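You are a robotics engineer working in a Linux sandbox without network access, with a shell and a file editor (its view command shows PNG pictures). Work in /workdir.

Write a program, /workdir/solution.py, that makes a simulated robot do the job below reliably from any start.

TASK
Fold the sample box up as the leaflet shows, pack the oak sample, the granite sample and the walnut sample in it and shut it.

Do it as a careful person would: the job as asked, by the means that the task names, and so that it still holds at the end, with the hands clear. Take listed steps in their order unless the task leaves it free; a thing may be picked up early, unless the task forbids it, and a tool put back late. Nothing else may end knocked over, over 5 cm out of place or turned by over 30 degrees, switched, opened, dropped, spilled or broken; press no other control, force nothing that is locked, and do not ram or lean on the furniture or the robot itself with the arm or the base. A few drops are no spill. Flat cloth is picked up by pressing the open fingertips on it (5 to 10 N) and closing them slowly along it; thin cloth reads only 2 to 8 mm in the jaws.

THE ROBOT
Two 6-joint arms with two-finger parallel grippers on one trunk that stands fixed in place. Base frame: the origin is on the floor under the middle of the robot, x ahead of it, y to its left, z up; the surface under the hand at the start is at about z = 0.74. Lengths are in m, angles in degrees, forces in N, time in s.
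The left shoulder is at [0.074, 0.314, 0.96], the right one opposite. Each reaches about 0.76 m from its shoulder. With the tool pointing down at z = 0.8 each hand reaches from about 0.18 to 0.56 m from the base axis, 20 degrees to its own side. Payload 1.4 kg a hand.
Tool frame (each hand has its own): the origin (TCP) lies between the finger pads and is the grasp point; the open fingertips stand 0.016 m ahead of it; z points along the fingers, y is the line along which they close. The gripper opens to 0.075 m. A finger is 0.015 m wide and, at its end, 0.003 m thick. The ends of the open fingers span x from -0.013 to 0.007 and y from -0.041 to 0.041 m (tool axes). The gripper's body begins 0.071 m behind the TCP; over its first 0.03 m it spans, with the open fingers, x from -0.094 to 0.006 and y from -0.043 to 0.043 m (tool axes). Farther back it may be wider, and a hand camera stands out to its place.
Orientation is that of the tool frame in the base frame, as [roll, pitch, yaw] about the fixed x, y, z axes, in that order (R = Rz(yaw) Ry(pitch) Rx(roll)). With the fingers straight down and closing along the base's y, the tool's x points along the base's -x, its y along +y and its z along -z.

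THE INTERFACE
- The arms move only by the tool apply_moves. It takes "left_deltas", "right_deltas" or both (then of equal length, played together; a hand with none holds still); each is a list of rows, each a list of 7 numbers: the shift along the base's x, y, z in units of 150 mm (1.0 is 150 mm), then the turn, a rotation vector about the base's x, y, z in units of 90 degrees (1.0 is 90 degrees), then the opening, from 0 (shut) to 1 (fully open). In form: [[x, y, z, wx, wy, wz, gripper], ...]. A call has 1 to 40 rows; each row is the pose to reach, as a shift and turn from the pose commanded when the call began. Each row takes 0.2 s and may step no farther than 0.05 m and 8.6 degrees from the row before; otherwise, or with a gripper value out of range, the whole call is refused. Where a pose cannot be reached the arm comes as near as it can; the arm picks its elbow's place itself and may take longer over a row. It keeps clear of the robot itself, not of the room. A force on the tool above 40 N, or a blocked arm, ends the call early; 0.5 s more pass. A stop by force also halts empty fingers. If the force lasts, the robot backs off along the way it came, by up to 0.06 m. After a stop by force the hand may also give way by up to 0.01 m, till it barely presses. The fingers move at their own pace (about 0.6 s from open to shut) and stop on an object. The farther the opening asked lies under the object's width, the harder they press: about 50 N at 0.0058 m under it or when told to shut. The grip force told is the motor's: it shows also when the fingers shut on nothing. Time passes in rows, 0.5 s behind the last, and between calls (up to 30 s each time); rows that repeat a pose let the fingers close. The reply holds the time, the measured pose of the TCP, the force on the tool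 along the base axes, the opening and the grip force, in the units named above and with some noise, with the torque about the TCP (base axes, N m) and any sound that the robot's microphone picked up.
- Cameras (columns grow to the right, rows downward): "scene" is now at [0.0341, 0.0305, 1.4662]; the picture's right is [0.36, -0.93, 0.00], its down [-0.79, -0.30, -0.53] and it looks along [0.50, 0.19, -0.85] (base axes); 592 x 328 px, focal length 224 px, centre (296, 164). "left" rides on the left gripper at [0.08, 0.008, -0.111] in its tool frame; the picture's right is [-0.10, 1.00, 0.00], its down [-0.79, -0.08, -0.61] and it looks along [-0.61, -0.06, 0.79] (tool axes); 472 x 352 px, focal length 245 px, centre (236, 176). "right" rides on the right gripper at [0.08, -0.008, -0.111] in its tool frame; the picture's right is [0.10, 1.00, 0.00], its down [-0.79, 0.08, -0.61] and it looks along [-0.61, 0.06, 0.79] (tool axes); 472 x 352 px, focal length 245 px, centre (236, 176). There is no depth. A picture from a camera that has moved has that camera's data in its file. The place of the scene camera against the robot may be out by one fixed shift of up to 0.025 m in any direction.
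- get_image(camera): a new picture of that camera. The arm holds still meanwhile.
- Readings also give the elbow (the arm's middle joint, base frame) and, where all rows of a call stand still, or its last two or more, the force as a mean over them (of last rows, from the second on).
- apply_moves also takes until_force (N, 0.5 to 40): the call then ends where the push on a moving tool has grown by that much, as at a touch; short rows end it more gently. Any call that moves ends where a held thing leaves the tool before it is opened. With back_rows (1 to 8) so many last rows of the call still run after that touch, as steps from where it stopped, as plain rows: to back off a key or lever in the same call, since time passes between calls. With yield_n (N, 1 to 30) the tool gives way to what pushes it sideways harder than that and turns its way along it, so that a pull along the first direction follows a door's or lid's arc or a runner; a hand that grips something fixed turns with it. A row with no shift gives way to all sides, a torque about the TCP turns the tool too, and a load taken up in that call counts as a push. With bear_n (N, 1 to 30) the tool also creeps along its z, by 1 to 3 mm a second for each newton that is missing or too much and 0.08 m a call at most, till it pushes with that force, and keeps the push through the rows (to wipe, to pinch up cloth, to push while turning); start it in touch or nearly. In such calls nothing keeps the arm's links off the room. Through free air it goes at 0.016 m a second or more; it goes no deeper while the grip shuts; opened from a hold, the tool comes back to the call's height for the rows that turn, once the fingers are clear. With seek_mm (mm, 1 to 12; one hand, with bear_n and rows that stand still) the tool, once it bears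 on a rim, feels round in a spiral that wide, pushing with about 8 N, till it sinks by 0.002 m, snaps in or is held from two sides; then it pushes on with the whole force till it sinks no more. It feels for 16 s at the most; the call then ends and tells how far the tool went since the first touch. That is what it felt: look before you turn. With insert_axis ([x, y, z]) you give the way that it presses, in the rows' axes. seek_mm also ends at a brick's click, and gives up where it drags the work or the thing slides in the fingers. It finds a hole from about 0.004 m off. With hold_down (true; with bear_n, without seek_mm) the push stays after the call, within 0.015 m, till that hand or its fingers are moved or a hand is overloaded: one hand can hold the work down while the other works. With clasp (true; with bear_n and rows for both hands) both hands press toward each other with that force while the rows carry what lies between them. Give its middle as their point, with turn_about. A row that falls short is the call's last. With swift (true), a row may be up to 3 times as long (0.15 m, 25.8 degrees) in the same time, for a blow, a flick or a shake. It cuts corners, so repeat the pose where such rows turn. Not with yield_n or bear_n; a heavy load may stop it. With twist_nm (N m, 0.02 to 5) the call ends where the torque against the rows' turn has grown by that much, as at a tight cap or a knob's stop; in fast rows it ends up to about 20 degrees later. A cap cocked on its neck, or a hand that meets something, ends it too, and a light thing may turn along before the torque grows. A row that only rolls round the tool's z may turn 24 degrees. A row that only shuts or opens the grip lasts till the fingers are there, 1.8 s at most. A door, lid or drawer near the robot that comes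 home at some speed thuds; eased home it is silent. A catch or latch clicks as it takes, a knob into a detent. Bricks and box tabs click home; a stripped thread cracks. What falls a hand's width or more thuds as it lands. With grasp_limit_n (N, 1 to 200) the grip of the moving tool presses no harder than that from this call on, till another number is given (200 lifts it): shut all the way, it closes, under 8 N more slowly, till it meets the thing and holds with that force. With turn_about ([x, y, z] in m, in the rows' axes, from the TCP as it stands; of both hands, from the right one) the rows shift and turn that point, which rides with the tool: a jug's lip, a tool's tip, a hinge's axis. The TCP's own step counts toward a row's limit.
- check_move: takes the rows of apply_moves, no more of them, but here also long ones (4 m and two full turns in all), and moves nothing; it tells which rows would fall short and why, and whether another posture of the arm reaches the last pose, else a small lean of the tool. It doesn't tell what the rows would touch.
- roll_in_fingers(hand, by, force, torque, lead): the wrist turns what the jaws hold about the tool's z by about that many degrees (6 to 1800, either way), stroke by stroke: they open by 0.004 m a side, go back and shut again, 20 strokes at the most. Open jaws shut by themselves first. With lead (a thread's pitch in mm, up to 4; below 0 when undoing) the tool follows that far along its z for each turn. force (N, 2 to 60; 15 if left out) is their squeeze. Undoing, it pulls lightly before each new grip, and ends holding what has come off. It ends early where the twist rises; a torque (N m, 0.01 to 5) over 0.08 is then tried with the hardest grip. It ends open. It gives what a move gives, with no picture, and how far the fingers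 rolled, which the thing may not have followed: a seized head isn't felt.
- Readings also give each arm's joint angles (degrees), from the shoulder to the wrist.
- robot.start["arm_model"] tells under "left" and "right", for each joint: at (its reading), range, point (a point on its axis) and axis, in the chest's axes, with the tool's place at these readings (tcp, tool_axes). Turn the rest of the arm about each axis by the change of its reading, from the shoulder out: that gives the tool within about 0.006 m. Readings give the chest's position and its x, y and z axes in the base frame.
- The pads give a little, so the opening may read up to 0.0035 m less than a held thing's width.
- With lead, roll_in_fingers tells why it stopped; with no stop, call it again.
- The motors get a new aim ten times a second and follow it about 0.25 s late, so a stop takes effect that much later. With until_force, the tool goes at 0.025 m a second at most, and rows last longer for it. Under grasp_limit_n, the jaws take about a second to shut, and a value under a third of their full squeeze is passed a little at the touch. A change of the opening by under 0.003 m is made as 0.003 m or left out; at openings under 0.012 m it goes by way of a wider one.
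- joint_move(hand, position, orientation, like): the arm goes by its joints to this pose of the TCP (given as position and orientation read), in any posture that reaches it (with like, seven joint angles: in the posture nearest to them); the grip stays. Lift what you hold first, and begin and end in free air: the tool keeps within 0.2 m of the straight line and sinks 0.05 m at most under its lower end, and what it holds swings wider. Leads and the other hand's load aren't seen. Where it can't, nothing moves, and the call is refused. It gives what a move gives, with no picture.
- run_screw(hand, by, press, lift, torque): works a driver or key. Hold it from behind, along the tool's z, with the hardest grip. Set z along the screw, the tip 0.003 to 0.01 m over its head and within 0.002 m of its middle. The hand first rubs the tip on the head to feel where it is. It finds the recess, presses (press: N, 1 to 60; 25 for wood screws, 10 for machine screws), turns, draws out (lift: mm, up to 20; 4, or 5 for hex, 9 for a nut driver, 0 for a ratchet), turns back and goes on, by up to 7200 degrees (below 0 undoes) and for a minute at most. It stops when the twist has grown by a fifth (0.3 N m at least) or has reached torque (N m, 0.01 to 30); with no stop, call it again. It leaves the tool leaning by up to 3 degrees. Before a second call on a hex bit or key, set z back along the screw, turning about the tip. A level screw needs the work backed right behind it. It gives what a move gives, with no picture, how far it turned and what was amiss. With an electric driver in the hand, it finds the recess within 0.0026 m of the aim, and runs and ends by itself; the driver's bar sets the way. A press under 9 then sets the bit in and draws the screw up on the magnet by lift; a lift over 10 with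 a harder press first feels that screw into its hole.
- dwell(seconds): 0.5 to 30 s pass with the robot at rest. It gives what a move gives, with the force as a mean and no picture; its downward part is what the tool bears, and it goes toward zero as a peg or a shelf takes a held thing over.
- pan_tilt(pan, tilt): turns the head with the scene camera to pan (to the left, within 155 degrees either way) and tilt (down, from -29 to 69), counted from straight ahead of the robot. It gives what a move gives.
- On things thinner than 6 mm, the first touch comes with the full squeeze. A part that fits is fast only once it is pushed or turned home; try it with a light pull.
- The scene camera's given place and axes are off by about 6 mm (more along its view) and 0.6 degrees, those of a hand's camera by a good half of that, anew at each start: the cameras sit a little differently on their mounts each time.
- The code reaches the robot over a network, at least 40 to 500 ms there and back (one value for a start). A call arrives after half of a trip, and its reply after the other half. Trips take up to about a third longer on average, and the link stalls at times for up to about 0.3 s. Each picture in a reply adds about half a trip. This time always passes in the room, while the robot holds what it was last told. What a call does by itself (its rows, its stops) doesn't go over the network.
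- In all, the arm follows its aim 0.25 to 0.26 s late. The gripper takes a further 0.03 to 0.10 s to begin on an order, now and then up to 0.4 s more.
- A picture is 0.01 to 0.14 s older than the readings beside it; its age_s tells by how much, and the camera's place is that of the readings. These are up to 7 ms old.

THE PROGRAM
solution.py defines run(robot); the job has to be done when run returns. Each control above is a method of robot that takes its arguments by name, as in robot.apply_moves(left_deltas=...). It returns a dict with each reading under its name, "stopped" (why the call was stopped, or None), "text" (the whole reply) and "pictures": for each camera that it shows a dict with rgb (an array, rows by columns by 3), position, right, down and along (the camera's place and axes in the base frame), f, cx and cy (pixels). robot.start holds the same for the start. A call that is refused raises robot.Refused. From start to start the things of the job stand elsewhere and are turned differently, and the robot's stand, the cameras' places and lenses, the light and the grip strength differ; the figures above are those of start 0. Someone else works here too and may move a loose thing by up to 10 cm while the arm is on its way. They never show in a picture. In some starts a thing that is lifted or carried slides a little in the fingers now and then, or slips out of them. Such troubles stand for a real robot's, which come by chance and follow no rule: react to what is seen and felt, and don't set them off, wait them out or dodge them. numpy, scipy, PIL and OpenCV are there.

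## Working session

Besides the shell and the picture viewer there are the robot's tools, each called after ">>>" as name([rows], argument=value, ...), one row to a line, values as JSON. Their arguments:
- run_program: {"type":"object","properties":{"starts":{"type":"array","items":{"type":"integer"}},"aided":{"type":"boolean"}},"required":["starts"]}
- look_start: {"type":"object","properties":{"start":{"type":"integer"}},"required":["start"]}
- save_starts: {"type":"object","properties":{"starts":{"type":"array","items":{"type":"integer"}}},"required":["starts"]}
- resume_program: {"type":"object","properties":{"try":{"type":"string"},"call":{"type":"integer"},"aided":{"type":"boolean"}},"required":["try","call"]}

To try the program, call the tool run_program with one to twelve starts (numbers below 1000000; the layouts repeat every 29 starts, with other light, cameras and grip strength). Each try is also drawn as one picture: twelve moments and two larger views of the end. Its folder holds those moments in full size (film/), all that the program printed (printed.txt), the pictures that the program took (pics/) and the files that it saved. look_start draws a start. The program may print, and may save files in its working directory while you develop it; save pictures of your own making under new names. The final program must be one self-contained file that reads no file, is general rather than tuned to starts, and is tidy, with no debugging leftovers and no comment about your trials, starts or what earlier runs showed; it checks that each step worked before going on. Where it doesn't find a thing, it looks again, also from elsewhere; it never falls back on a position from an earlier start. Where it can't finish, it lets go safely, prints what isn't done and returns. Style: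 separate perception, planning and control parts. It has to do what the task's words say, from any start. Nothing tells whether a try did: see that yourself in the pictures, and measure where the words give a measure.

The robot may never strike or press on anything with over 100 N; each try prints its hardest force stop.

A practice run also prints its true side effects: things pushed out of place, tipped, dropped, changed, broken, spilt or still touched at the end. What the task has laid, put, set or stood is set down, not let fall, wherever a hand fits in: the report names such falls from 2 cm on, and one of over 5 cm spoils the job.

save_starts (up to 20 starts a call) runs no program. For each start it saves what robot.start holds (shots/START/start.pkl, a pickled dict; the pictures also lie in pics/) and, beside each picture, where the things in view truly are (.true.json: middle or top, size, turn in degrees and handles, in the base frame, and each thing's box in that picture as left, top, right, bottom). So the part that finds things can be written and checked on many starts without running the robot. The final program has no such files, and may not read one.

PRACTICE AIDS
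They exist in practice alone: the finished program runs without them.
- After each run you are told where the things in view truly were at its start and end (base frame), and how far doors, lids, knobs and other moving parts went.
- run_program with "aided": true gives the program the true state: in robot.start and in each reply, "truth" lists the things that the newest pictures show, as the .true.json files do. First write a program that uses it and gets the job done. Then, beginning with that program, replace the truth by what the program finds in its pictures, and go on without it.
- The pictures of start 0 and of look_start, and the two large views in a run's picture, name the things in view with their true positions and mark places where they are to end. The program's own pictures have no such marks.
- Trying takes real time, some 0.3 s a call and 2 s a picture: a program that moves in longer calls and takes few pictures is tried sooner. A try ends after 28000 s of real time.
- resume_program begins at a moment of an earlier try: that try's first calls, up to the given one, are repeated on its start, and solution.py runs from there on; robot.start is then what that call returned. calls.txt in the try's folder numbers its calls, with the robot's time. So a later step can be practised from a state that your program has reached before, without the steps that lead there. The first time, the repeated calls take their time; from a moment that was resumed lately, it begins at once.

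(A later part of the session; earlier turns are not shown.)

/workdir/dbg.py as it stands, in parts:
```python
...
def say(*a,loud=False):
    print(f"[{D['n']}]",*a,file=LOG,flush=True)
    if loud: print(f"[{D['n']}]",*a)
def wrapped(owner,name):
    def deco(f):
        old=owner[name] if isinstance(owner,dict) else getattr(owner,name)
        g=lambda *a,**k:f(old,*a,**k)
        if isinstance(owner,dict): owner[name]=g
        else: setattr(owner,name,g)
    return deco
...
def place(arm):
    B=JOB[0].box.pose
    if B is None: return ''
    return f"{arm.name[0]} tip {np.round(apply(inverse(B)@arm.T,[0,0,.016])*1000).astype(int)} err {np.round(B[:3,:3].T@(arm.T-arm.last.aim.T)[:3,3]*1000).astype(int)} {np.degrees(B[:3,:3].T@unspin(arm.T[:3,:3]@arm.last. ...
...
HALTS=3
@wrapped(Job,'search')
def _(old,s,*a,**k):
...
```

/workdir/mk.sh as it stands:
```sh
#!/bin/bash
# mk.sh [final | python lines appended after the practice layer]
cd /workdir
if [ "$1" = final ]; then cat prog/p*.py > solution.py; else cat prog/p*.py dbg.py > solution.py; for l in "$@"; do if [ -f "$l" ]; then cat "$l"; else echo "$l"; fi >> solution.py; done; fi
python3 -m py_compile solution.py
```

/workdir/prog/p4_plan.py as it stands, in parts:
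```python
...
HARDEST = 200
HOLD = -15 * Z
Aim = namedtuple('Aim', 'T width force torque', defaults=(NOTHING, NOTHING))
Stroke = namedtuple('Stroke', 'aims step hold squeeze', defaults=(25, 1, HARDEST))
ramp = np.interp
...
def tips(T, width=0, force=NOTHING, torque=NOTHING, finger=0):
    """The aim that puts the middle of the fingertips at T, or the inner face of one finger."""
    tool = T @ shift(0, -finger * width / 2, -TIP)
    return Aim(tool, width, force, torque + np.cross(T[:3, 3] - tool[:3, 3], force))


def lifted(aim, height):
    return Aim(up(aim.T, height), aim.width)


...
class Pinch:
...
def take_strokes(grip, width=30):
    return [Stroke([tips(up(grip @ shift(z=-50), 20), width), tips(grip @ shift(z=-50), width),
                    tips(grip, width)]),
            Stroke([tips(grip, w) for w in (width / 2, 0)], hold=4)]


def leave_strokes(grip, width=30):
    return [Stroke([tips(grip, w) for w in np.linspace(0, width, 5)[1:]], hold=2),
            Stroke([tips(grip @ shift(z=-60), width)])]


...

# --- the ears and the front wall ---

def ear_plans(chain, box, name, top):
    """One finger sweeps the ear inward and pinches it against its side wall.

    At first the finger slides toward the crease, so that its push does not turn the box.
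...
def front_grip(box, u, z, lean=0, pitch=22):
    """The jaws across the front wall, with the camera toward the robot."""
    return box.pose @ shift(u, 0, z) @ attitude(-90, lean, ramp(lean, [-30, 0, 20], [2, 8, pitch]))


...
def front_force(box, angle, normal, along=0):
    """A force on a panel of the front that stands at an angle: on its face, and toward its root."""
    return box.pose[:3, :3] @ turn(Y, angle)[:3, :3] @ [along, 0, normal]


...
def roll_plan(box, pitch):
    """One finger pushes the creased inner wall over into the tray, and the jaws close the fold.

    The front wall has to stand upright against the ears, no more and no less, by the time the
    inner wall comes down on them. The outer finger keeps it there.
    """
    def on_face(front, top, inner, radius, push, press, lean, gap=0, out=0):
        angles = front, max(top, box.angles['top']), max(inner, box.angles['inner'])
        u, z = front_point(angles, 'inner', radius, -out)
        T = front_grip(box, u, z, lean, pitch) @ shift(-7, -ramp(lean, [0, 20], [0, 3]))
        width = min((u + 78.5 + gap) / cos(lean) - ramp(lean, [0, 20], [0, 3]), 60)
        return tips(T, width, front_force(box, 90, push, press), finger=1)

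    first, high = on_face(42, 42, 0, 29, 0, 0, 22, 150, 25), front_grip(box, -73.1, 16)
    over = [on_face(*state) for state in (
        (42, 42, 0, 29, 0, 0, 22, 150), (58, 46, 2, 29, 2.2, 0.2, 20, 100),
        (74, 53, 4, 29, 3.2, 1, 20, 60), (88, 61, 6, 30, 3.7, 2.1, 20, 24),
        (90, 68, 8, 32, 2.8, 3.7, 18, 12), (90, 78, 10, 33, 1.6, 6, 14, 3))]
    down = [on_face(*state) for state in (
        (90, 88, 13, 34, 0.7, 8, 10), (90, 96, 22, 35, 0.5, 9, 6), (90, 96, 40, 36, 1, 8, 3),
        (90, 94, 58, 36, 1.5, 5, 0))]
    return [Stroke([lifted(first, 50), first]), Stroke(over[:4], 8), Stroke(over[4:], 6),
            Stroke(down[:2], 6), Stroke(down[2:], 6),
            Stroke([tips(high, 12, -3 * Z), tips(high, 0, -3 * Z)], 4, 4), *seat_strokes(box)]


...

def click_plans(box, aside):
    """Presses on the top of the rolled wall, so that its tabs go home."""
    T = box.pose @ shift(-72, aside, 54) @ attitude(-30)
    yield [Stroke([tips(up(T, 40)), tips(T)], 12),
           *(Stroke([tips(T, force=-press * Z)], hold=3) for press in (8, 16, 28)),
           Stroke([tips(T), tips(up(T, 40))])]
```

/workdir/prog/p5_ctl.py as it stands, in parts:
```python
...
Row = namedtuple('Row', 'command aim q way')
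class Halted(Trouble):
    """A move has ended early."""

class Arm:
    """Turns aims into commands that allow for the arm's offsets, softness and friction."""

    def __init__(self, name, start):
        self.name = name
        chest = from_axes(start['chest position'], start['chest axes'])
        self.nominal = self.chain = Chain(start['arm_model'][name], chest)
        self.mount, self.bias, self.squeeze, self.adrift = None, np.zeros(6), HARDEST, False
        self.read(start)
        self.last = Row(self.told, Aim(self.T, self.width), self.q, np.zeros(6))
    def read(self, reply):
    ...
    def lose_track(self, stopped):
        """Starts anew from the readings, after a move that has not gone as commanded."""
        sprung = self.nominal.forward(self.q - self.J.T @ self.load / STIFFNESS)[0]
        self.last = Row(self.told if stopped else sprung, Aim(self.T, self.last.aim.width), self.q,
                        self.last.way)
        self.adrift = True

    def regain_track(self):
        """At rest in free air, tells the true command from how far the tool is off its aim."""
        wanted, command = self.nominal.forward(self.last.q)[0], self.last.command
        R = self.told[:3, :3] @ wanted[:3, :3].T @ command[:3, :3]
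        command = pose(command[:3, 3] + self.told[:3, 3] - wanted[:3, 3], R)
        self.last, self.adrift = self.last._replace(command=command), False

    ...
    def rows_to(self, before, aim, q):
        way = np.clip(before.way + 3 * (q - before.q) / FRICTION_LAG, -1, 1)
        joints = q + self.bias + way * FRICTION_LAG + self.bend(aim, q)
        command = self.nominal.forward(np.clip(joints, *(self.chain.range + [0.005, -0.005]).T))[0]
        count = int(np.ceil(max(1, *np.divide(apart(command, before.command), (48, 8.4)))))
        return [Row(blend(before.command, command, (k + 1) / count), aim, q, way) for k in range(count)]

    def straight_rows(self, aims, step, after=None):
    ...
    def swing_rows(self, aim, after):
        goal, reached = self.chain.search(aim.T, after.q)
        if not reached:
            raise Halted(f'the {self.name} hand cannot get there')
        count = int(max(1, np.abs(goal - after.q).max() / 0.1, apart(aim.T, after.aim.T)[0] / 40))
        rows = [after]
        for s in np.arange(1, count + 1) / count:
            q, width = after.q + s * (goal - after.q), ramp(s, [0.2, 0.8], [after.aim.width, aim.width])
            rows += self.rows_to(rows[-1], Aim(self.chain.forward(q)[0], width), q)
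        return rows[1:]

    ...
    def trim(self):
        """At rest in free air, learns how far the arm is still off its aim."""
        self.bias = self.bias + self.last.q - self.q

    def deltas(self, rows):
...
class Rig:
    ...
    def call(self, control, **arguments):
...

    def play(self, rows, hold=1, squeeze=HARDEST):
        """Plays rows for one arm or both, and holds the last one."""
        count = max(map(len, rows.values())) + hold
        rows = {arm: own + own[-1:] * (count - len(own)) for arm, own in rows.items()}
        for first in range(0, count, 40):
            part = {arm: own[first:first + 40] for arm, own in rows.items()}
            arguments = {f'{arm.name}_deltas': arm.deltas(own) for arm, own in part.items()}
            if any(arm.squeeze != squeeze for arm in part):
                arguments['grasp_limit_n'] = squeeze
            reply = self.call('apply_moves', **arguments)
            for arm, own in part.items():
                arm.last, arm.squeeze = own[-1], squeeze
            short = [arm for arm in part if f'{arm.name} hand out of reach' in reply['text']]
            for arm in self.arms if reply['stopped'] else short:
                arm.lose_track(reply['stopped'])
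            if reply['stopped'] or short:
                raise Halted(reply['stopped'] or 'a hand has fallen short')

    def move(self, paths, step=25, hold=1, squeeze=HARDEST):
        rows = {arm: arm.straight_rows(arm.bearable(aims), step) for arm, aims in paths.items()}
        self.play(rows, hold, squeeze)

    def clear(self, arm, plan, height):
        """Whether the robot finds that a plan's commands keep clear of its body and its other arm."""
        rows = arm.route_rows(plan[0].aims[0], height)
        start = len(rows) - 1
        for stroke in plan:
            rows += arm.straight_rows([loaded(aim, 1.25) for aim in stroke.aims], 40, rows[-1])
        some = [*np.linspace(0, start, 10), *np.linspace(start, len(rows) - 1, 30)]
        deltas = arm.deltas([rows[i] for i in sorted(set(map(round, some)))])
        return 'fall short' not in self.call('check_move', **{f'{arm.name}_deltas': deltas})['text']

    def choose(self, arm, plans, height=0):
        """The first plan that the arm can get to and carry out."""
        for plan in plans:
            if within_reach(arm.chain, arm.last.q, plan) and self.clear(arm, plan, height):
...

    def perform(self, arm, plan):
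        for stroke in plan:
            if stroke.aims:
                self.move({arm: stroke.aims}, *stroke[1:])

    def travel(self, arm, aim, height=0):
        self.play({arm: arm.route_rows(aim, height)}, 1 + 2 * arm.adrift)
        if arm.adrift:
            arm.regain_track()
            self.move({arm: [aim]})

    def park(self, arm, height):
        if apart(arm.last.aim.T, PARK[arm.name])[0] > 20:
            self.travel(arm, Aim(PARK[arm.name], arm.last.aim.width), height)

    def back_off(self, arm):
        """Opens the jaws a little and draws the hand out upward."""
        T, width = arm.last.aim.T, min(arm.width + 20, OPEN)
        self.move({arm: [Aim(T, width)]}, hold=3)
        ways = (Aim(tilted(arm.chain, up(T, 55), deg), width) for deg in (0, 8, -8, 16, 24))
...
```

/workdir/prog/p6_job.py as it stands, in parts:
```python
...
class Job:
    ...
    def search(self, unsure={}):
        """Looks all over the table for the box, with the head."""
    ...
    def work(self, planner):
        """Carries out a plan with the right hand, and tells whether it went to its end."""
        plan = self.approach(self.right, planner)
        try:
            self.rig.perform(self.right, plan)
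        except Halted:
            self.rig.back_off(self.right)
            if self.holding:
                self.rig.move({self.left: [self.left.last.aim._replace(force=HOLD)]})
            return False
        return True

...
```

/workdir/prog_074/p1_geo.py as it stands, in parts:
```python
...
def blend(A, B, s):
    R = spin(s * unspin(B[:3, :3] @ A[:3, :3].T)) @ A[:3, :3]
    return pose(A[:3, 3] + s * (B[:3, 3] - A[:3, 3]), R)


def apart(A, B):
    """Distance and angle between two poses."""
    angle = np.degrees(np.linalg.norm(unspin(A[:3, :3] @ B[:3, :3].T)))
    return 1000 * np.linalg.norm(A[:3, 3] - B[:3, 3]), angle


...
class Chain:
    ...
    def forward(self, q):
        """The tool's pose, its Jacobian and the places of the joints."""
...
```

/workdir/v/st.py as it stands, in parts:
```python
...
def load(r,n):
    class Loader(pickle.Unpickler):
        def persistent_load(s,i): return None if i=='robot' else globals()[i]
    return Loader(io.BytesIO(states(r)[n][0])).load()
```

```bash
cd /workdir; cat runs/077_start17/log.txt | cut -c1-220; cat v/tr.py; python3 v/tr.py 077 335 470
```

```text
[335] STEP 4 rolling over the front wall 0s
[338]   hover 150 0.84 [-1.1 -0.9  0.2]
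[340]     r tip [-133    9   -4] err [ 6  5 -1] [ 1 -1  0] F [-7 -3 -2] w75/75  FE-=88
[342]     r tip [-91   7  34] err [ 6  7 -3] [ 1 -1 -1] F [-3  3  3] w30/30  FR=53 TO=9 IN=8
[343] says: stopped in row 14 (right hand): the held thing left the tool; the commanded pose is now the measured one
[347]     r tip [-97   7  84] err [-2  0 -4] [0 0 0] F [ 1  0 -3] w35/34  FR=84 TO=13 IN=5 LI=5 TU=4 S+=67 S-=68
[355]   track 326 0.66 0.4s
[355]   track 386 0.79 0.3s
[355] look at 0.386 -0.293 89 off [-2.5 -1.8] 0.1 t0 FR 56/84 TO 0/8 IN 3/1 LI -0/0 TU -0/1 S+ 71/70 S- 76/70
[358]   hover 140 0.81 [-1.  -1.1  0.2]
[360]     r tip [-112    4   74] err [ 3  1 -2] [1 0 0] F [0 1 2] w30/30  FR=52
[362]     r tip [-82  -5  40] err [13  7 -3] [ 2 -2  0] F [2 3 3] w30/30  FR=62
[364]     r tip [-112   12   33] err [ 0  2 -1] [0 0 0] F [4 0 7] w13/13  FR=38 TO=85 IN=11
[366]     r tip [-113   10   40] err [2 0 0] [0 0 0] F [ 1  0 -2] w35/35  FR=41 TO=44 IN=2
[368]     r tip [-113   10  121] err [1 0 1] [0 0 0] F [ 2 -1 -2] w35/35 
[374]   track 402 0.88 0.4s
[374]   track 349 0.79 0.3s
[374] look at 0.386 -0.293 89 off [-1.7 -0.7] 0.2 t0
[377]   hover 130 0.79 [-2.1  0.3  0. ]
[379]     r tip [-175    7   60] err [0 1 1] [0 0 0] F [1 1 2] w60/60 
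[381]     r tip [-71   9  60] err [8 3 0] [ 1 -2  1] F [-4 -3  0] w57/57  TO=51 S+=74 FE+=113 S-=74 FE-=113
[383]     r tip [-63   9  54] err [0 3 3] [1 0 0] F [-2  6 11] w44/44  TO=62 IN=8 S+=78 FE+=120 S-=79 FE-=120
[385]     r tip [-62   9  53] err [-1  3 18] [ 1 -1  0] F [-3  6 23] w41/40  TO=65 IN=10 S+=80 FE+=121 S-=80 FE-=122
[387]     r tip [-55   8  52] err [11  3 32] [ 1 -4  0] F [-3  6 29] w27/27  TO=67
[389]     r tip [-57   8  50] err [17 -4 33] [-1 -4  0] F [ 2  2 27] w0/0  TO=79 IN=6 S+=86 S-=86 FE-=123
[390] says: stopped in row 8 (right hand): the force on the tool passed its limit at 40 N (the readings are from after the stop); the commanded pose is now the measured one
[394]     r tip [-58  14  97] err [ -4   5 -12] [1 1 0] F [ 0  1 -2] w20/20  FR=53 TO=46 IN=1 FE+=86 FE-=88
[402]   track 299 0.56 0.5s
[402]   track 220 0.43 0.2s
[402] look at 0.390 -0.291 90 off [ 2.7 -0.6] 0.6 t0 IN 32/1 S+ 80/85 S- 73/86
[405]   hover 62 0.41 [-1.6  2.  -0.3]
[407]     r tip [-157    9   70] err [0 0 1] [-1  0  0] F [0 0 2] w60/60 
[409]     r tip [-75   9  48] err [1 1 2] [ 0 -1  0] F [-6 -2  3] w60/60  TO=71 IN=7
[411]     r tip [-65   9  42] err [-2  1  4] [0 0 0] F [-3  4  9] w42/42  TO=84 IN=14 S+=89 S-=89
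[413]     r tip [-60   9  27] err [ 2  2 -2] [ 0 -1  0] F [0 4 6] w37/37  TO=99 IN=27 S+=91 S-=91
[415]     r tip [-64   9  22] err [3 1 2] [ 1 -1  0] F [-1  5  8] w25/27  IN=50
[417]     r tip [-71   9  23] err [ 3 -5  7] [-1 -2  0] F [-1 -5  8] w18/0  TO=92 IN=69 S+=90 S-=90
[419]     r tip [-71   9  21] err [ 3 -5 16] [-1 -2  0] F [ 2  2 14] w18/0 
[421]     r tip [-71  15   7] err [3 0 2] [ 0 -2  0] F [2 0 2] w71/70  TO=78 IN=51
[423]     r tip [-73  22  64] err [ 1 -1 -1] [ 0 -1  0] F [ 0 -1 -2] w70/70  TO=55 IN=38 S+=85 S-=86
[429]   track 431 0.77 0.4s
[429]   track 223 0.43 0.2s
[429] look at 0.386 -0.292 89 off [-0.7 -1.4] 0.0 t0 TO 48/55 IN 44/38 S- 74/86
[432]   hover 75 0.48 [-2.   1.9 -0.3]
[434]     r tip [-146    8   69] err [-1  0 -2] [0 0 0] F [-3 -2  0] w60/60 
[436]     r tip [-63  14  38] err [13  6 -2] [ 1 -3  1] F [0 3 3] w60/60  FR=84 TO=64 IN=41 S+=87
[438]     r tip [-60  15  26] err [ 5  7 -6] [2 0 0] F [0 2 6] w37/40  FR=87 TO=76 IN=54 S-=88
[440]     r tip [-62  17  15] err [ 2  9 -9] [2 0 0] F [0 2 4] w31/32  TO=87 IN=62 S+=89 S-=89
[442]     r tip [-64  17  13] err [ 3  9 -7] [ 2 -1  0] F [-1  5  2] w25/27  FR=89 TO=92 IN=66
[444]     r tip [-74  17  14] err [ 1  2 -2] [ 1 -1  0] F [ 1 -1  3] w8/0  TO=72 IN=108 BA=-2
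[445] says: heard: click, click
[446]     r tip [-74  17  12] err [1 3 7] [ 1 -1  0] F [ 0 -1 10] w9/0  TO=80 IN=100 LI=2
[448]     r tip [-74  17   3] err [ 1  3 -2] [ 0 -1  0] F [1 1 2] w70/70 
[450]     r tip [-74  24  64] err [ 1  1 -1] [ 1 -1  0] F [ 0 -1 -3] w70/70 
[456]   track 296 0.57 0.5s
[456]   track 398 0.77 0.2s
[456] look at 0.387 -0.293 89 off [-0.1 -3.4] 0.2 t0 TO 90/80 IN 90/99
[456] STEP 5 locking the front wall 321s
[462]   track 497 0.84 0.2s
[462] look at 0.387 -0.293 89 off [ 0.1 -3.1] 0.2 t0 TO 90/80 IN 90/99
[466] DONE
[466] {'check_move': [19, 10.0], 'apply_moves': [62, 313.6], 'get_image': [50, 23.8]}
import pickle,glob,sys
r=glob.glob(f'/workdir/runs/{sys.argv[1]}*')[0];F=pickle.load(open(r+'/film.pkl','rb'))
S={'front wall':'FR','wall top':'TO','inner wall':'IN','left side':'S+','right side':'S-','left front ear':'FE+','right front ear':'FE-','left back ear':'BE+','right back ear':'BE-','back wall':'BA','lid':'LI','lid flap':'TU','left lid wing':'W+','right lid wing':'W-'}
lo,hi=(int(sys.argv[2]),int(sys.argv[3])) if len(sys.argv)>2 else (0,9999)
for f in F:
    if lo<=f['n']<=hi and f['truth']:
        t={x['name']:x for x in f['truth']};b=t.get('sample box')
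        print(f['n'],f['cam'][0],b and (b['centre'],b['yaw'],b['tilt']),' '.join(f"{v}={t['sample box '+k]['now']:.0f}" for k,v in S.items() if 'sample box '+k in t and abs(t['sample box '+k]['now'])>1))
338 r ([0.405, -0.274, 0.742], -1.0, 0) FE+=86 FE-=88 BE+=-10
340 s ([0.405, -0.274, 0.742], -1.0, 1) S+=80 FE+=86 FE-=88
342 s ([0.405, -0.274, 0.749], -1.0, 5) FR=53 TO=9 IN=8 S+=81 S-=81 FE+=86 FE-=88 LI=1
347 s ([0.407, -0.286, 0.774], 1.0, 13) FR=84 TO=13 IN=5 S+=67 S-=68 FE+=87 FE-=88 LI=5 TU=4
352 r ([0.401, -0.291, 0.742], -1.0, 0) TO=8 S+=70 FE+=86 BE+=-8 BE-=-9 TU=1
355 r ([0.401, -0.291, 0.742], -1.0, 0) TO=8 S+=70 S-=70 BE+=-8 BE-=-9 TU=1
358 r ([0.401, -0.291, 0.742], -1.0, 0) FR=52 TO=8 FE+=86 FE-=88 BE+=-8 TU=1
360 s ([0.401, -0.291, 0.742], -1.0, 0) FR=52 TO=8 S+=70 FE+=86 FE-=88 TU=1
362 s ([0.401, -0.291, 0.742], -1.0, 0) FR=62 TO=8 S+=70 S-=70 FE+=86 FE-=88 TU=1
364 s ([0.401, -0.291, 0.742], -1.0, 0) FR=38 TO=85 IN=11 S+=70 S-=71 FE+=86 FE-=88 TU=1
366 s ([0.401, -0.291, 0.742], -1.0, 0) FR=41 TO=44 IN=2 S+=70 FE+=86 FE-=88 TU=1
368 s ([0.401, -0.292, 0.742], -1.0, 0) FR=41 TO=44 IN=2 S+=70 FE+=86 FE-=88 TU=1
371 r ([0.401, -0.292, 0.742], -1.0, 0) TO=44 IN=2 S+=70 FE+=86 BE+=-8 BE-=-9 TU=1
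374 r ([0.401, -0.292, 0.742], -1.0, 0) IN=2 S+=70 S-=71 FE+=86 BE+=-8 BE-=-9 TU=1
377 r ([0.401, -0.292, 0.742], -1.0, 0) FR=41 TO=44 IN=2 FE+=86 FE-=88 BE-=-9 TU=1
379 s ([0.401, -0.292, 0.742], -1.0, 0) FR=41 TO=44 IN=2 FE+=86 FE-=88 BE-=-9 TU=1
381 s ([0.401, -0.292, 0.741], -1.0, 0) TO=51 IN=2 S+=74 S-=74 FE+=113 FE-=113 TU=1
383 s ([0.401, -0.292, 0.741], -1.0, 0) TO=62 IN=8 S+=78 S-=79 FE+=120 FE-=120 TU=1
385 s ([0.401, -0.292, 0.741], -1.0, 0) TO=65 IN=10 S+=80 S-=80 FE+=121 FE-=122 TU=1
387 s ([0.401, -0.292, 0.741], -1.0, 0) TO=67 IN=11 S+=82 S-=82 FE+=122 FE-=122 TU=1
389 s ([0.401, -0.292, 0.741], -1.0, 0) TO=79 IN=6 S+=86 S-=86 FE-=123 BE+=-8 TU=1
394 s ([0.4, -0.29, 0.742], -1.0, 0) FR=53 TO=46 IN=1 S+=85 FE+=86 FE-=88 TU=1
399 r ([0.4, -0.29, 0.742], -1.0, 0) FR=53 IN=1 S+=85 FE+=86 BE+=-8 BE-=-9 TU=1
402 r ([0.4, -0.29, 0.742], -1.0, 0) TO=46 IN=1 S+=85 S-=86 BE+=-8 BE-=-9 TU=1
405 r ([0.4, -0.29, 0.742], -1.0, 0) FR=53 TO=46 IN=1 FE+=86 FE-=88 BE+=-8 TU=1
407 s ([0.4, -0.29, 0.742], -1.0, 0) FR=53 TO=46 IN=1 FE+=86 FE-=88 BE+=-8 TU=1
409 s ([0.4, -0.29, 0.741], -1.0, 0) TO=71 IN=7 S+=86 S-=86 BE+=-8 BE-=-9 TU=1
411 s ([0.4, -0.29, 0.741], -1.0, 0) TO=84 IN=14 S+=89 S-=89 BE+=-8 BE-=-9 TU=1
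413 s ([0.4, -0.29, 0.741], -1.0, 0) TO=99 IN=27 S+=91 S-=91 BE+=-8 BE-=-9 TU=1
415 s ([0.4, -0.29, 0.741], -1.0, 0) TO=98 IN=50 S+=91 S-=91 BE+=-8 BE-=-9 TU=1
417 s ([0.4, -0.29, 0.741], -1.0, 0) TO=92 IN=69 S+=90 S-=90 BE+=-8 BE-=-9 TU=1
419 s ([0.4, -0.29, 0.741], -1.0, 0) TO=92 IN=69 S+=90 S-=90 BE+=-8 BE-=-9 TU=1
421 s ([0.4, -0.29, 0.742], -1.0, 0) TO=78 IN=51 S+=89 S-=89 BE+=-8 BE-=-9 TU=1
423 s ([0.4, -0.29, 0.742], -1.0, 0) FR=53 TO=55 IN=38 S+=85 S-=86 FE+=86 TU=1
426 r ([0.4, -0.29, 0.742], -1.0, 0) TO=55 IN=38 S+=85 FE+=86 BE+=-8 BE-=-9 TU=1
429 r ([0.4, -0.29, 0.742], -1.0, 0) IN=38 S+=85 S-=86 BE+=-8 BE-=-9 TU=1
432 r ([0.4, -0.29, 0.742], -1.0, 0) FR=53 TO=55 IN=38 FE+=86 BE+=-8 BE-=-9 TU=1
434 s ([0.4, -0.29, 0.742], -1.0, 0) FR=53 TO=55 IN=38 S+=85 FE+=86 FE-=88 TU=1
436 s ([0.4, -0.29, 0.741], -1.0, 0) FR=84 TO=64 IN=41 S+=87 S-=86 BE+=-8 TU=1
438 s ([0.4, -0.29, 0.741], -1.0, 0) FR=87 TO=76 IN=54 S+=88 S-=88 BE+=-8 TU=1
440 s ([0.4, -0.29, 0.741], -1.0, 0) FR=88 TO=87 IN=62 S+=89 S-=89 BE+=-8 TU=1
442 s ([0.4, -0.29, 0.741], -1.0, 0) FR=89 TO=92 IN=66 S+=89 S-=89 BE+=-8 TU=1
444 s ([0.4, -0.29, 0.743], -1.0, 1) FR=90 TO=72 IN=108 S+=88 S-=88 BE+=-8 BA=-2 LI=1 TU=1
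446 s ([0.4, -0.29, 0.742], -1.0, 1) FR=90 TO=80 IN=100 S+=89 S-=89 BE+=-8 BA=-2 LI=2 TU=1
448 s ([0.4, -0.29, 0.742], -1.0, 0) FR=90 TO=80 IN=99 S+=89 S-=89 BE+=-8 BA=-1 TU=1
450 s ([0.4, -0.29, 0.742], -1.0, 0) FR=90 TO=80 IN=99 S+=89 S-=89 BE+=-8 BA=-1 TU=1
453 r ([0.4, -0.29, 0.742], -1.0, 0) FR=90 TO=80 IN=99 S+=89 BE+=-8 BE-=-9 BA=-1 TU=1
456 r ([0.4, -0.29, 0.742], -1.0, 0) TO=80 IN=99 S+=89 S-=89 BE+=-8 BE-=-9 BA=-1 TU=1
459 r ([0.4, -0.29, 0.742], -1.0, 0) FR=90 TO=80 IN=99 S+=89 BE+=-8 BE-=-9 BA=-1 TU=1
462 r ([0.4, -0.29, 0.742], -1.0, 0) FR=90 TO=80 IN=99 S-=89 BE+=-8 BE-=-9 BA=-1 TU=1
```

```bash
cd /workdir; sed -n 334,470p runs/077_start17/calls.txt | cut -c1-110 | awk '{printf "%s %s %s | ", $1,$2,$3; if(NR%6==0)print ""}'; echo; sed -n 340,345p runs/077_start17/calls.txt | cut -c1-300; cat exp/s3.py exp/s4.py
```

```text
334 579.6 s | 335 579.7 s | 336 579.9 s | 337 585.5 s | 338 585.5 s | 339 588.1 s | 
340 588.2 s | 341 594.6 s | 342 594.6 s | 343 598.2 s | 344 599.6 s | 345 599.6 s | 
346 601.4 s | 347 601.5 s | 348 602.9 s | 349 602.9 s | 350 606.1 s | 351 607.0 s | 
352 607.1 s | 353 607.2 s | 354 611.5 s | 355 611.6 s | 356 612.5 s | 357 618.1 s | 
358 618.1 s | 359 620.7 s | 360 620.8 s | 361 626.6 s | 362 626.7 s | 363 631.1 s | 
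364 631.1 s | 365 633.9 s | 366 634.0 s | 367 635.6 s | 368 635.6 s | 369 635.7 s | 
370 637.9 s | 371 638.0 s | 372 638.0 s | 373 642.4 s | 374 642.5 s | 375 643.2 s | 
376 648.8 s | 377 648.9 s | 378 650.3 s | 379 650.3 s | 380 654.3 s | 381 654.4 s | 
382 656.0 s | 383 656.0 s | 384 657.6 s | 385 657.7 s | 386 659.1 s | 387 659.1 s | 
388 661.4 s | 389 661.4 s | 390 663.5 s | 391 664.9 s | 392 665.0 s | 393 666.7 s | 
394 666.8 s | 395 668.2 s | 396 668.3 s | 397 670.8 s | 398 671.8 s | 399 671.8 s | 
400 671.9 s | 401 676.3 s | 402 676.4 s | 403 677.1 s | 404 682.7 s | 405 682.8 s | 
406 684.2 s | 407 684.2 s | 408 687.6 s | 409 687.7 s | 410 689.3 s | 411 689.4 s | 
412 691.0 s | 413 691.0 s | 414 692.8 s | 415 692.9 s | 416 695.1 s | 417 695.1 s | 
418 698.5 s | 419 698.6 s | 420 700.4 s | 421 700.4 s | 422 701.8 s | 423 701.9 s | 
424 702.0 s | 425 704.6 s | 426 704.6 s | 427 704.7 s | 428 709.1 s | 429 709.1 s | 
430 709.8 s | 431 715.4 s | 432 715.5 s | 433 716.9 s | 434 716.9 s | 435 720.4 s | 
436 720.4 s | 437 722.1 s | 438 722.1 s | 439 724.3 s | 440 724.3 s | 441 725.5 s | 
442 725.6 s | 443 728.3 s | 444 728.4 s | 445 731.8 s | 446 731.9 s | 447 734.5 s | 
448 734.5 s | 449 735.9 s | 450 736.0 s | 451 736.0 s | 452 738.6 s | 453 738.7 s | 
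454 738.8 s | 455 743.1 s | 456 743.2 s | 457 744.0 s | 458 748.2 s | 459 748.2 s | 
460 748.3 s | 461 752.7 s | 462 752.8 s | 463 754.7 s | 464 759.5 s | 465 760.4 s | 
466 767.6 s | 
340 588.2 s get_image
341 594.6 s apply_moves
342 594.6 s get_image
343 598.2 s apply_moves
344 599.6 s apply_moves
345 599.6 s check_move
import itertools
def wrap(a): return (a+180)%360-180
def bearing(arm,p): return np.degrees(np.arctan2(*(p[:2]-arm.chain.point[0][:2])[::-1]))
def within(arm,T,slack=0):
    """quick test: is the wrist inside the arm's sphere"""
    w=apply(T,[-.044,0,-.24])-arm.chain.point[0]
    return np.hypot(np.hypot(*w[:2])-.02,w[2]-.041)<.512-slack
HAND=np.array([(x,y,z) for x,ys,z in ((97,(-29,29),-114),(111,(-29,29),-132),(12,(-55,55),-87),(-94,(-55,55),-87)) for y in ys])/1000
def grasps(arm,S):
    az=bearing(arm,S[:3,3]);y0=yaw_of(S)+90;y0+=180*(abs(wrap(az-y0))>90);side=np.sign(wrap(az-y0));out=[]
    for b,p,l,off in itertools.product((0,8,15,22,30),(0,10,20,27,34,40,45),(0,5,10),(0,10,20)):
        G=pose(S[:3,3])@turn(Z,y0)@shift(-off,0,2+25*np.sin(np.radians(l))/np.cos(np.radians(b))+7*np.sin(np.radians(p)))@att(side*b,side*l,p)
        if within(arm,aim(G).T,.004) and apply(G,HAND)[:,2].min()>TABLE+(.034 if b<20 else .02):
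            out.append((b/8+(abs(p-20)/20)**2+(l/6)**2+(off/14)**2,G,(b,p,l,off)))
    return sorted(out,key=lambda o:o[0])
def pick(g,arm,S):
    for cost,G,how in grasps(arm,S):
        over=pose(.025*unit((arm.chain.point[0]-G[:3,3])*[1,1,0]))@up(G,60)
        if feasible(arm,[aim(over),aim(up(G,25)),aim(G)]): break
    else: raise Trouble('no grasp')
    print(arm.name,how)
    g.swing({arm:aim(up(over,60),75)});g.move({arm:[aim(over,75),aim(up(G,28),75)]});g.settle(arm);g.image(arm.name)
    g.move({arm:[aim(G,75)]},step=8,hold=2);g.image(arm.name);g.log('down',arm)
    g.move({arm:[aim(G,x) for x in (70,65,60,55,50,45,40,0)]},hold=3,grasp_limit_n=200);g.image(arm.name);g.log('shut',arm)
    g.move({arm:[aim(up(G,15),0),aim(over,0)]},step=12);g.image(arm.name);g.log('up',arm);arm.bias=np.zeros(6)
    return how
def drops(arm,B,v,how):
    b,p0,l0,off=how;out=[]
    for yaw,p,l,u in itertools.product((0,180),(0,10,20,25,30,35),(-10,-5,0,5,10),(-12,0,12,24)):
        G=B@shift(u,v,3)@turn(Z,yaw)@shift(-off,0,2+25*np.sin(np.radians(l0))+7*np.sin(np.radians(p0)))@att(0,l,p)
        P=apply(inverse(B)@G,HAND)*1000
        if within(arm,aim(G).T,.004) and (P[:,2]>np.where(P[:,0]>70,(P[:,0]-76)*.87+6,np.where(P[:,0]>-90,55,10))).all():
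            out.append((((p-p0)/12)**2+(l/6)**2+((u-12)/15)**2,G,(yaw,p,l,u)))
    return sorted(out,key=lambda o:o[0])
def put(g,arm,B,v,how):
    for cost,G,w in drops(arm,B,v,how):
        over=pose(.02*unit((arm.chain.point[0]-G[:3,3])*[1,1,0]))@up(G,120)
        if feasible(arm,[aim(over),aim(up(G,60)),aim(G)]): break
    else: raise Trouble('no drop')
    print(arm.name,w)
    A=arm.aim.T;g.move({arm:[Aim(pose(.03*unit((arm.chain.point[0]-A[:3,3])*[1,1,0]))@up(A,60))]})
    g.swing({arm:aim(over,0)});g.move({arm:[aim(up(G,65),0)]});g.settle(arm);g.image(arm.name);g.log('over',arm)
    g.move({arm:[aim(up(G,15),0)]},step=10)
    g.move({arm:[aim(G,0),aim(G,0,F=-4*Z)]},step=5,hold=2,grasp_limit_n=20);g.image(arm.name);g.log('set',arm)
    g.move({arm:[aim(G,0),aim(G,58)]},hold=4,grasp_limit_n=200)
    g.move({arm:[aim(up(G,60),58),aim(over,58)]},step=15);g.image(arm.name);arm.bias=np.zeros(6)
def true_sample(g,name):
    t=g.truth[name+' sample'];return g.note['gauge']@pose([*t['centre'][:2],t['foot_top_z'][0]])@turn(Z,t['yaw'])
def lid_point(b,l,rho,v=0,off=0): return apply(frame(np.eye(4),{'back':b,'lid':l},'lid'),np.array([125.4+rho,v,-off])/1000)
def pointing(p,az,e,flip): return pose(p)@turn(Z,az)@turn(Y,e-90)@turn(Z,90*flip)@DOWN
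def shut(g,B,b0):
    L,R=g.L,g.R;f=np.interp;az=yaw_of(B)-168;u=B[:3,0]
    H=lambda x,z,lean:hand(B,x,0,z,-90,lean,0)
    stop=H(-82,42,35)
    g.swing({R:aim(up(stop@shift(0,0,-30),40),0)});g.move({R:[aim(stop@shift(0,0,-12),0),aim(stop,0)]},step=10);g.log('stop',R)
    def P(b,l,off=3,N=1.4,rho=None):
        n=frame(B,{'back':b,'lid':l},'lid')[:3,2]
        return aim(pointing(apply(B,lid_point(b,l,rho or f(b+l,[40,110],[120,100]),0,off)),az,f(b+l,[40,90,160],[20,25,48]),1),0,F=N*n)
    under=P(b0,0,22,0)
    g.swing({L:Aim(up(under.T@shift(0,0,-70),30),0)});g.move({L:[Aim(under.T@shift(0,0,-50),0),under]});g.log('under',L)
    way=[P(b,(b-b0)/4,N=(b-b0)/30) for b in np.linspace(b0,82,10)]+[P(f(l,[50,68],[82,88]),l,N=f(l,[50,68],[1.4,2.5])) for l in range(13,69,5)]
    g.move({L:way},step=10,hold=2);state(g,peek=1);g.log('push',L)
    g.move({R:[aim(H(-108,45,35),0),aim(H(-108,56,14),0)]},step=10);state(g,('scene','right'),peek=1);g.log('ready',R)
    for xs in ((-98,-92,-86),(-82,-78,-74),(-71,-68,-65)):
        g.move({R:[aim(H(x,56,14),0,F=f(x,[-94,-84,-66],[0,4,6])*(u+.4*Z)) for x in xs],L:[P(88,68,N=f(x,[-94,-84],[2.5,5])) for x in xs]},step=10,hold=2);state(g,peek=1);g.log('tuck',R,L)
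    g.image('right')
    g.move({L:[P(90,l,N=8) for l in (72,75,78,81)],R:[aim(H(-65,56,14),0,F=6*(u+.4*Z))]},step=10,hold=2);state(g,('scene','right'),peek=1);g.log('in',R,L)
    g.move({R:[aim(H(-80,58,14),0),aim(H(-105,75,20),0)]},step=10);state(g,('scene','right'),peek=1);g.log('away',L)
    g.move({L:[P(90,l,N=10) for l in (84,87,90)]+[P(90,90,N=14)]},step=10,hold=3);state(g,peek=1);g.log('home',L)
    g.move({L:[P(90,90,N=0),P(90,90,40,0)]},step=10);state(g,peek=1);g.log('free')
    park(g,L,R);g.wait(30);state(g,peek=1);g.log('later')
```

```bash
cd /workdir; python3 - <<'P'
import re
def sub(f,a,b,n=1):
    s=open(f).read();assert s.count(a)>=1,(f,a);open(f,'w').write(s.replace(a,b) if n==0 else s.replace(a,b,n))
g,pl,c,j='prog/p1_geo.py','prog/p4_plan.py','prog/p5_ctl.py','prog/p6_job.py'
sub(g,"import itertools\n","import itertools\nimport re\n")
sub(pl,"Stroke = namedtuple('Stroke', 'aims step hold squeeze', defaults=(25, 1, HARDEST))","Stroke = namedtuple('Stroke', 'aims step hold squeeze exact', defaults=(25, 1, HARDEST, False))")
s=open(pl).read()
a=s.index("    first, high = on_face(");b=s.index("def click_plans")
s=s[:a]+'''    first = on_face(42, 42, 0, 32, 0, 0, 22, 150, 25)
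    upright = [on_face(*state) for state in (
        (42, 42, 0, 32, 0, 0, 22, 150), (58, 46, 2, 32, 1.8, 0.4, 20, 100),
        (73, 53, 4, 32, 2.6, 1.3, 20, 60), (85, 61, 6, 33, 3, 2.4, 20, 24))]
    level = [on_face(87, 68, 8, 34, 2.4, 3.8, 18, 12), on_face(88, 78, 10, 35, 1.3, 6, 14, 3)]
    down = [on_face(89, 88, 13, 36, 0.5, 8, 10), on_face(90, 96, 22, 37, 0.3, 9, 6),
            on_face(90, 96, 40, 38, 1, 10, 3),
            tips(front_grip(box, -63, SEAT), 31, front_force(box, 90, 1.2, 11))]
    shut = [tips(front_grip(box, -73.1, SEAT), w, front_force(box, 90, 1, 1)) for w in (11, 0)]
    return [Stroke([lifted(first, 50), first]), Stroke(upright, 8, exact=True),
            Stroke(level, 6, exact=True), Stroke(down, 6, exact=True), Stroke(shut, 3, 4),
            *seat_strokes(box)]


def seat_strokes(box):
    """With the rolled wall lightly in the jaws, pushes down, so that the tabs find their slots."""
    high, low = front_grip(box, -73.1, SEAT), front_grip(box, -73.1, 5)
    push = [tips(high, 0, -14 * Z)] * 4 + [tips(low, 0, -14 * Z)] * 3
    return [Stroke(push + [tips(low)], 4, 1, 14), *leave_strokes(low, 70)]


def seat_plans(box):
    yield take_strokes(front_grip(box, -73.1, SEAT), 50) + seat_strokes(box)


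'''+s[b:]
s=s.replace("# --- the ears and the front wall ---\n","# --- the ears and the front wall ---\n\nSEAT = 12\n\n",1)
open(pl,'w').write(s)

sub(c,'''        count = int(max(1, np.abs(goal - after.q).max() / 0.1, apart(aim.T, after.aim.T)[0] / 40))
        rows = [after]
''','''        way = [self.chain.forward(q)[0] for q in np.linspace(after.q, goal, 9)]
        pace = np.max([np.divide(apart(A, B), (44, 7.6)) for A, B in zip(way, way[1:])])
        count, rows = int(8 * pace) + 1, [after]
''')
sub(c,'''        count = int(np.ceil(max(1, *np.divide(apart(command, before.command), (48, 8.4)))))
        return [Row(blend(before.command, command, (k + 1) / count), aim, q, way) for k in range(count)]
''','''        return bridge(before.command, Row(command, aim, q, way))
''')
sub(c,'''class Arm:
''','''def bridge(command, row):
    """The rows that lead from a command to a row, none of them too long."""
    count = int(np.ceil(max(1, *np.divide(apart(row.command, command), (48, 8.4)))))
    return [row._replace(command=blend(command, row.command, (k + 1) / count)) for k in range(count)]


class Arm:
''')
sub(c,'''    def regain_track(self):''','''    def rejoin(self, rows):
        """After a stop, the way back to rows that were meant to be played."""
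        self.last = self.last._replace(command=self.told)
        return bridge(self.told, rows[0]) + rows[1:]

    def regain_track(self):''')
sub(c,'''        """At rest in free air, learns how far the arm is still off its aim."""
        self.bias = self.bias + self.last.q - self.q
''','''        """At rest, learns how far the arm is still off its aim."""
        self.bias = self.bias + self.last.q - self.q
        self.last = self.last._replace(q=self.q)
''')
s=open(c).read()
a=s.index("    def play(self");b=s.index("    def move(self")
s=s[:a]+'''    def play(self, rows, hold=1, squeeze=HARDEST):
        """Plays rows for one arm or both, and holds the last one."""
        count = max(map(len, rows.values())) + hold
        rows = {arm: own + own[-1:] * (count - len(own)) for arm, own in rows.items()}
        for first in range(0, count, 40):
            part = {arm: own[first:first + 40] for arm, own in rows.items()}
            arguments = {f'{arm.name}_deltas': arm.deltas(own) for arm, own in part.items()}
            if any(arm.squeeze != squeeze for arm in part):
                arguments['grasp_limit_n'] = squeeze
            reply = self.call('apply_moves', **arguments)
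            for arm, own in part.items():
                arm.last, arm.squeeze = own[-1], squeeze
            if reply['stopped']:
                return self.recover(reply, {arm: own[first:] for arm, own in rows.items()}, squeeze)
            for arm in part:
                if f'{arm.name} hand out of reach' in reply['text']:
                    arm.lose_track(False)
                    raise Halted('a hand has fallen short')

    def recover(self, reply, rows, squeeze):
        """A stop slackens both arms. The idle one takes up its hold again, and the other goes on
        if all that has happened is that its half-open jaws have lost touch with a flap."""
        number = re.search(r'in row (\\d+)', reply['text'])
        rows = {arm: own[int(number[1]) - 1 if number else 0:] for arm, own in rows.items()}
        idle = {arm: arm.rejoin([arm.last]) for arm in self.arms if arm not in rows}
        if 'left the tool' in reply['stopped'] and any(own[0].aim.width for own in rows.values()):
            return self.play({**idle, **{arm: arm.rejoin(rows[arm]) for arm in rows}}, 0, squeeze)
        for arm in rows:
            arm.last = rows[arm][0]
            arm.lose_track(True)
        if idle:
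            self.play(idle)
        raise Halted(reply['stopped'])

'''+s[b:]
a=s.index("    def perform(self");b=s.index("    def travel(self")
s=s[:a]+'''    def perform(self, arm, plan):
        for stroke in plan:
            if stroke.aims:
                self.move({arm: stroke.aims}, stroke.step, stroke.hold, stroke.squeeze)
            if stroke.exact:
                self.insist(arm)

    def insist(self, arm):
        """Presses on till the tool is at its aim."""
        for _ in range(3):
            miss = apart(arm.T, arm.last.aim.T)[0]
            if miss < 3.5 or np.linalg.norm(arm.load[:3]) + miss > 32:
                break
            arm.trim()
            self.move({arm: [arm.last.aim]}, hold=2, squeeze=arm.squeeze)
        if apart(arm.T, arm.last.aim.T)[0] > 12:
            raise Halted('the hand is held up')

'''+s[b:]
open(c,'w').write(s)
sub(j,'''            if self.holding:
                self.rig.move({self.left: [self.left.last.aim._replace(force=HOLD)]})
''','')
sub('dbg.py','''@wrapped(Job,'search')''','''@wrapped(Rig,'insist')
def _(old,s,arm):
    say('    before',place(arm));old(s,arm)
@wrapped(Job,'search')''')
P
grep -n "last.q" prog/p5_ctl.py; ./mk.sh "PEEK=[4,5,6,7,8,9];STOP=10;LIMIT=[1500,700]"; cat v/st.py v/t10.py
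```

```text
46:        aim = self.last.aim._replace(T=self.chain.forward(self.last.q)[0])
63:        wanted, command = self.nominal.forward(self.last.q)[0], self.last.command
74:        q = self.chain.solve(aims[-1].T, self.last.q)[0]
114:        rows = self.straight_rows([aloft(self.chain, self.last.q, self.last.aim, height)], 40)
120:        self.bias = self.bias + self.last.q - self.q
223:            if within_reach(arm.chain, arm.last.q, plan) and self.clear(arm, plan, height):
"""load a checkpointed job offline"""
import pickle,glob,io,sys
for f in sorted(glob.glob('/workdir/prog/p*.py')): exec(open(f).read())
np.set_printoptions(precision=1,suppress=True,linewidth=170)
def states(r): return pickle.load(open(glob.glob(f'/workdir/runs/{r}*/states.pkl')[0],'rb'))
def load(r,n):
    class Loader(pickle.Unpickler):
        def persistent_load(s,i): return None if i=='robot' else globals()[i]
    return Loader(io.BytesIO(states(r)[n][0])).load()
exec(open('/workdir/v/st.py').read())
for r,n in (('074_start17',335),('074_start5',517)):
    j=load(r,n);R=j.right;b=j.box
    for plan_,bb in ((raise_plan,b),(roll_plan,bent(b,{'front':45,'top':42,'inner':3}))):
        for i,plan in enumerate(front_plans(bb,plan_)):
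            if within_reach(R.chain,R.last.q,plan): break
        else: print('none')
        print(r,plan_.__name__,i)
        if n==335:
          for st in plan:
            for a in st.aims[::max(1,len(st.aims)//7)]+st.aims[-1:]:
                T=inverse(b.pose)@a.T
                print('   ',[ (apply(T,[0,s*a.width/2000,.016])*1000)[[0,2]] for s in (-1,1)],round(float(a.width)),'dir',T[:3,2]*10,'F',b.pose[:3,:3].T@a.force,'M',b.pose[:3,:3].T@a.torque*10)
            print()
```

```bash
cd /workdir; python3 - <<'P'
c='prog/p5_ctl.py';s=open(c).read()
a='''        number = re.search(r'in row (\\d+)', reply['text'])
        rows = {arm: own[int(number[1]) - 1 if number else 0:] for arm, own in rows.items()}
'''
b='''        number = int((re.findall(r'in row (\\d+)', reply['text']) or [40])[0])
        rows = {arm: own[min(number, len(own)) - 1:] for arm, own in rows.items()}
'''
assert a in s;open(c,'w').write(s.replace(a,b))
P
./mk.sh "PEEK=[4,5,6,7,8,9];STOP=10;LIMIT=[1700,700]"; python3 v/t10.py | tail -32
```

```text
    [array([-78.8,  40.3]), array([-36.6,  47.7])] 43 dir [ 1.7 -2.6 -9.5] F [ 0.5  0.  -8. ] M [0.3 1.8 0. ]
    [array([-78.7,  30.9]), array([-37.4,  35.2])] 41 dir [ 1.  -2.1 -9.7] F [ 0.3  0.  -9. ] M [0.3 2.  0. ]
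    [array([-78.6,  22.9]), array([-42.8,  24.8])] 36 dir [ 0.5 -1.8 -9.8] F [  1.   0. -10.] M [0.3 1.7 0. ]
    [array([-78.5,  12. ]), array([-47.5,  12. ])] 31 dir [ 0.  -1.4 -9.9] F [  1.2  -0.  -11. ] M [ 0.2 -0.2  0. ]
    [array([-78.5,  12. ]), array([-47.5,  12. ])] 31 dir [ 0.  -1.4 -9.9] F [  1.2  -0.  -11. ] M [ 0.2 -0.2  0. ]

    [array([-78.6,  12. ]), array([-67.6,  12. ])] 11 dir [ 0.  -1.4 -9.9] F [ 1.  0. -1.] M [ 0.  -0.2  0. ]
    [array([-73.1,  12. ]), array([-73.1,  12. ])] 0 dir [ 0.  -1.4 -9.9] F [ 1.  0. -1.] M [ 0.  -0.2  0. ]
    [array([-73.1,  12. ]), array([-73.1,  12. ])] 0 dir [ 0.  -1.4 -9.9] F [ 1.  0. -1.] M [ 0.  -0.2  0. ]

    [array([-73.1,  12. ]), array([-73.1,  12. ])] 0 dir [ 0.  -1.4 -9.9] F [  0.   0. -14.] M [ 0.3 -0.   0. ]
    [array([-73.1,  12. ]), array([-73.1,  12. ])] 0 dir [ 0.  -1.4 -9.9] F [  0.   0. -14.] M [ 0.3 -0.   0. ]
    [array([-73.1,  12. ]), array([-73.1,  12. ])] 0 dir [ 0.  -1.4 -9.9] F [  0.   0. -14.] M [ 0.3 -0.   0. ]
    [array([-73.1,  12. ]), array([-73.1,  12. ])] 0 dir [ 0.  -1.4 -9.9] F [  0.   0. -14.] M [ 0.3 -0.   0. ]
    [array([-73.1,   5. ]), array([-73.1,   5. ])] 0 dir [ 0.  -1.4 -9.9] F [  0.   0. -14.] M [ 0.3 -0.   0. ]
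    [array([-73.1,   5. ]), array([-73.1,   5. ])] 0 dir [ 0.  -1.4 -9.9] F [  0.   0. -14.] M [ 0.3 -0.   0. ]
    [array([-73.1,   5. ]), array([-73.1,   5. ])] 0 dir [ 0.  -1.4 -9.9] F [  0.   0. -14.] M [ 0.3 -0.   0. ]
    [array([-73.1,   5. ]), array([-73.1,   5. ])] 0 dir [ 0.  -1.4 -9.9] F [0. 0. 0.] M [0. 0. 0.]
    [array([-73.1,   5. ]), array([-73.1,   5. ])] 0 dir [ 0.  -1.4 -9.9] F [0. 0. 0.] M [0. 0. 0.]

    [array([-81.9,   5. ]), array([-64.3,   5. ])] 18 dir [ 0.  -1.4 -9.9] F [0. 0. 0.] M [0. 0. 0.]
    [array([-90.6,   5. ]), array([-55.6,   5. ])] 35 dir [ 0.  -1.4 -9.9] F [0. 0. 0.] M [0. 0. 0.]
    [array([-99.3,   5. ]), array([-46.9,   5. ])] 52 dir [ 0.  -1.4 -9.9] F [0. 0. 0.] M [0. 0. 0.]
    [array([-108.1,    5. ]), array([-38.1,   5. ])] 70 dir [ 0.  -1.4 -9.9] F [0. 0. 0.] M [0. 0. 0.]
    [array([-108.1,    5. ]), array([-38.1,   5. ])] 70 dir [ 0.  -1.4 -9.9] F [0. 0. 0.] M [0. 0. 0.]

    [array([-108.1,   64.4]), array([-38.1,  64.4])] 70 dir [ 0.  -1.4 -9.9] F [0. 0. 0.] M [0. 0. 0.]
    [array([-108.1,   64.4]), array([-38.1,  64.4])] 70 dir [ 0.  -1.4 -9.9] F [0. 0. 0.] M [0. 0. 0.]

074_start5 raise_plan 0
074_start5 roll_plan 0
```

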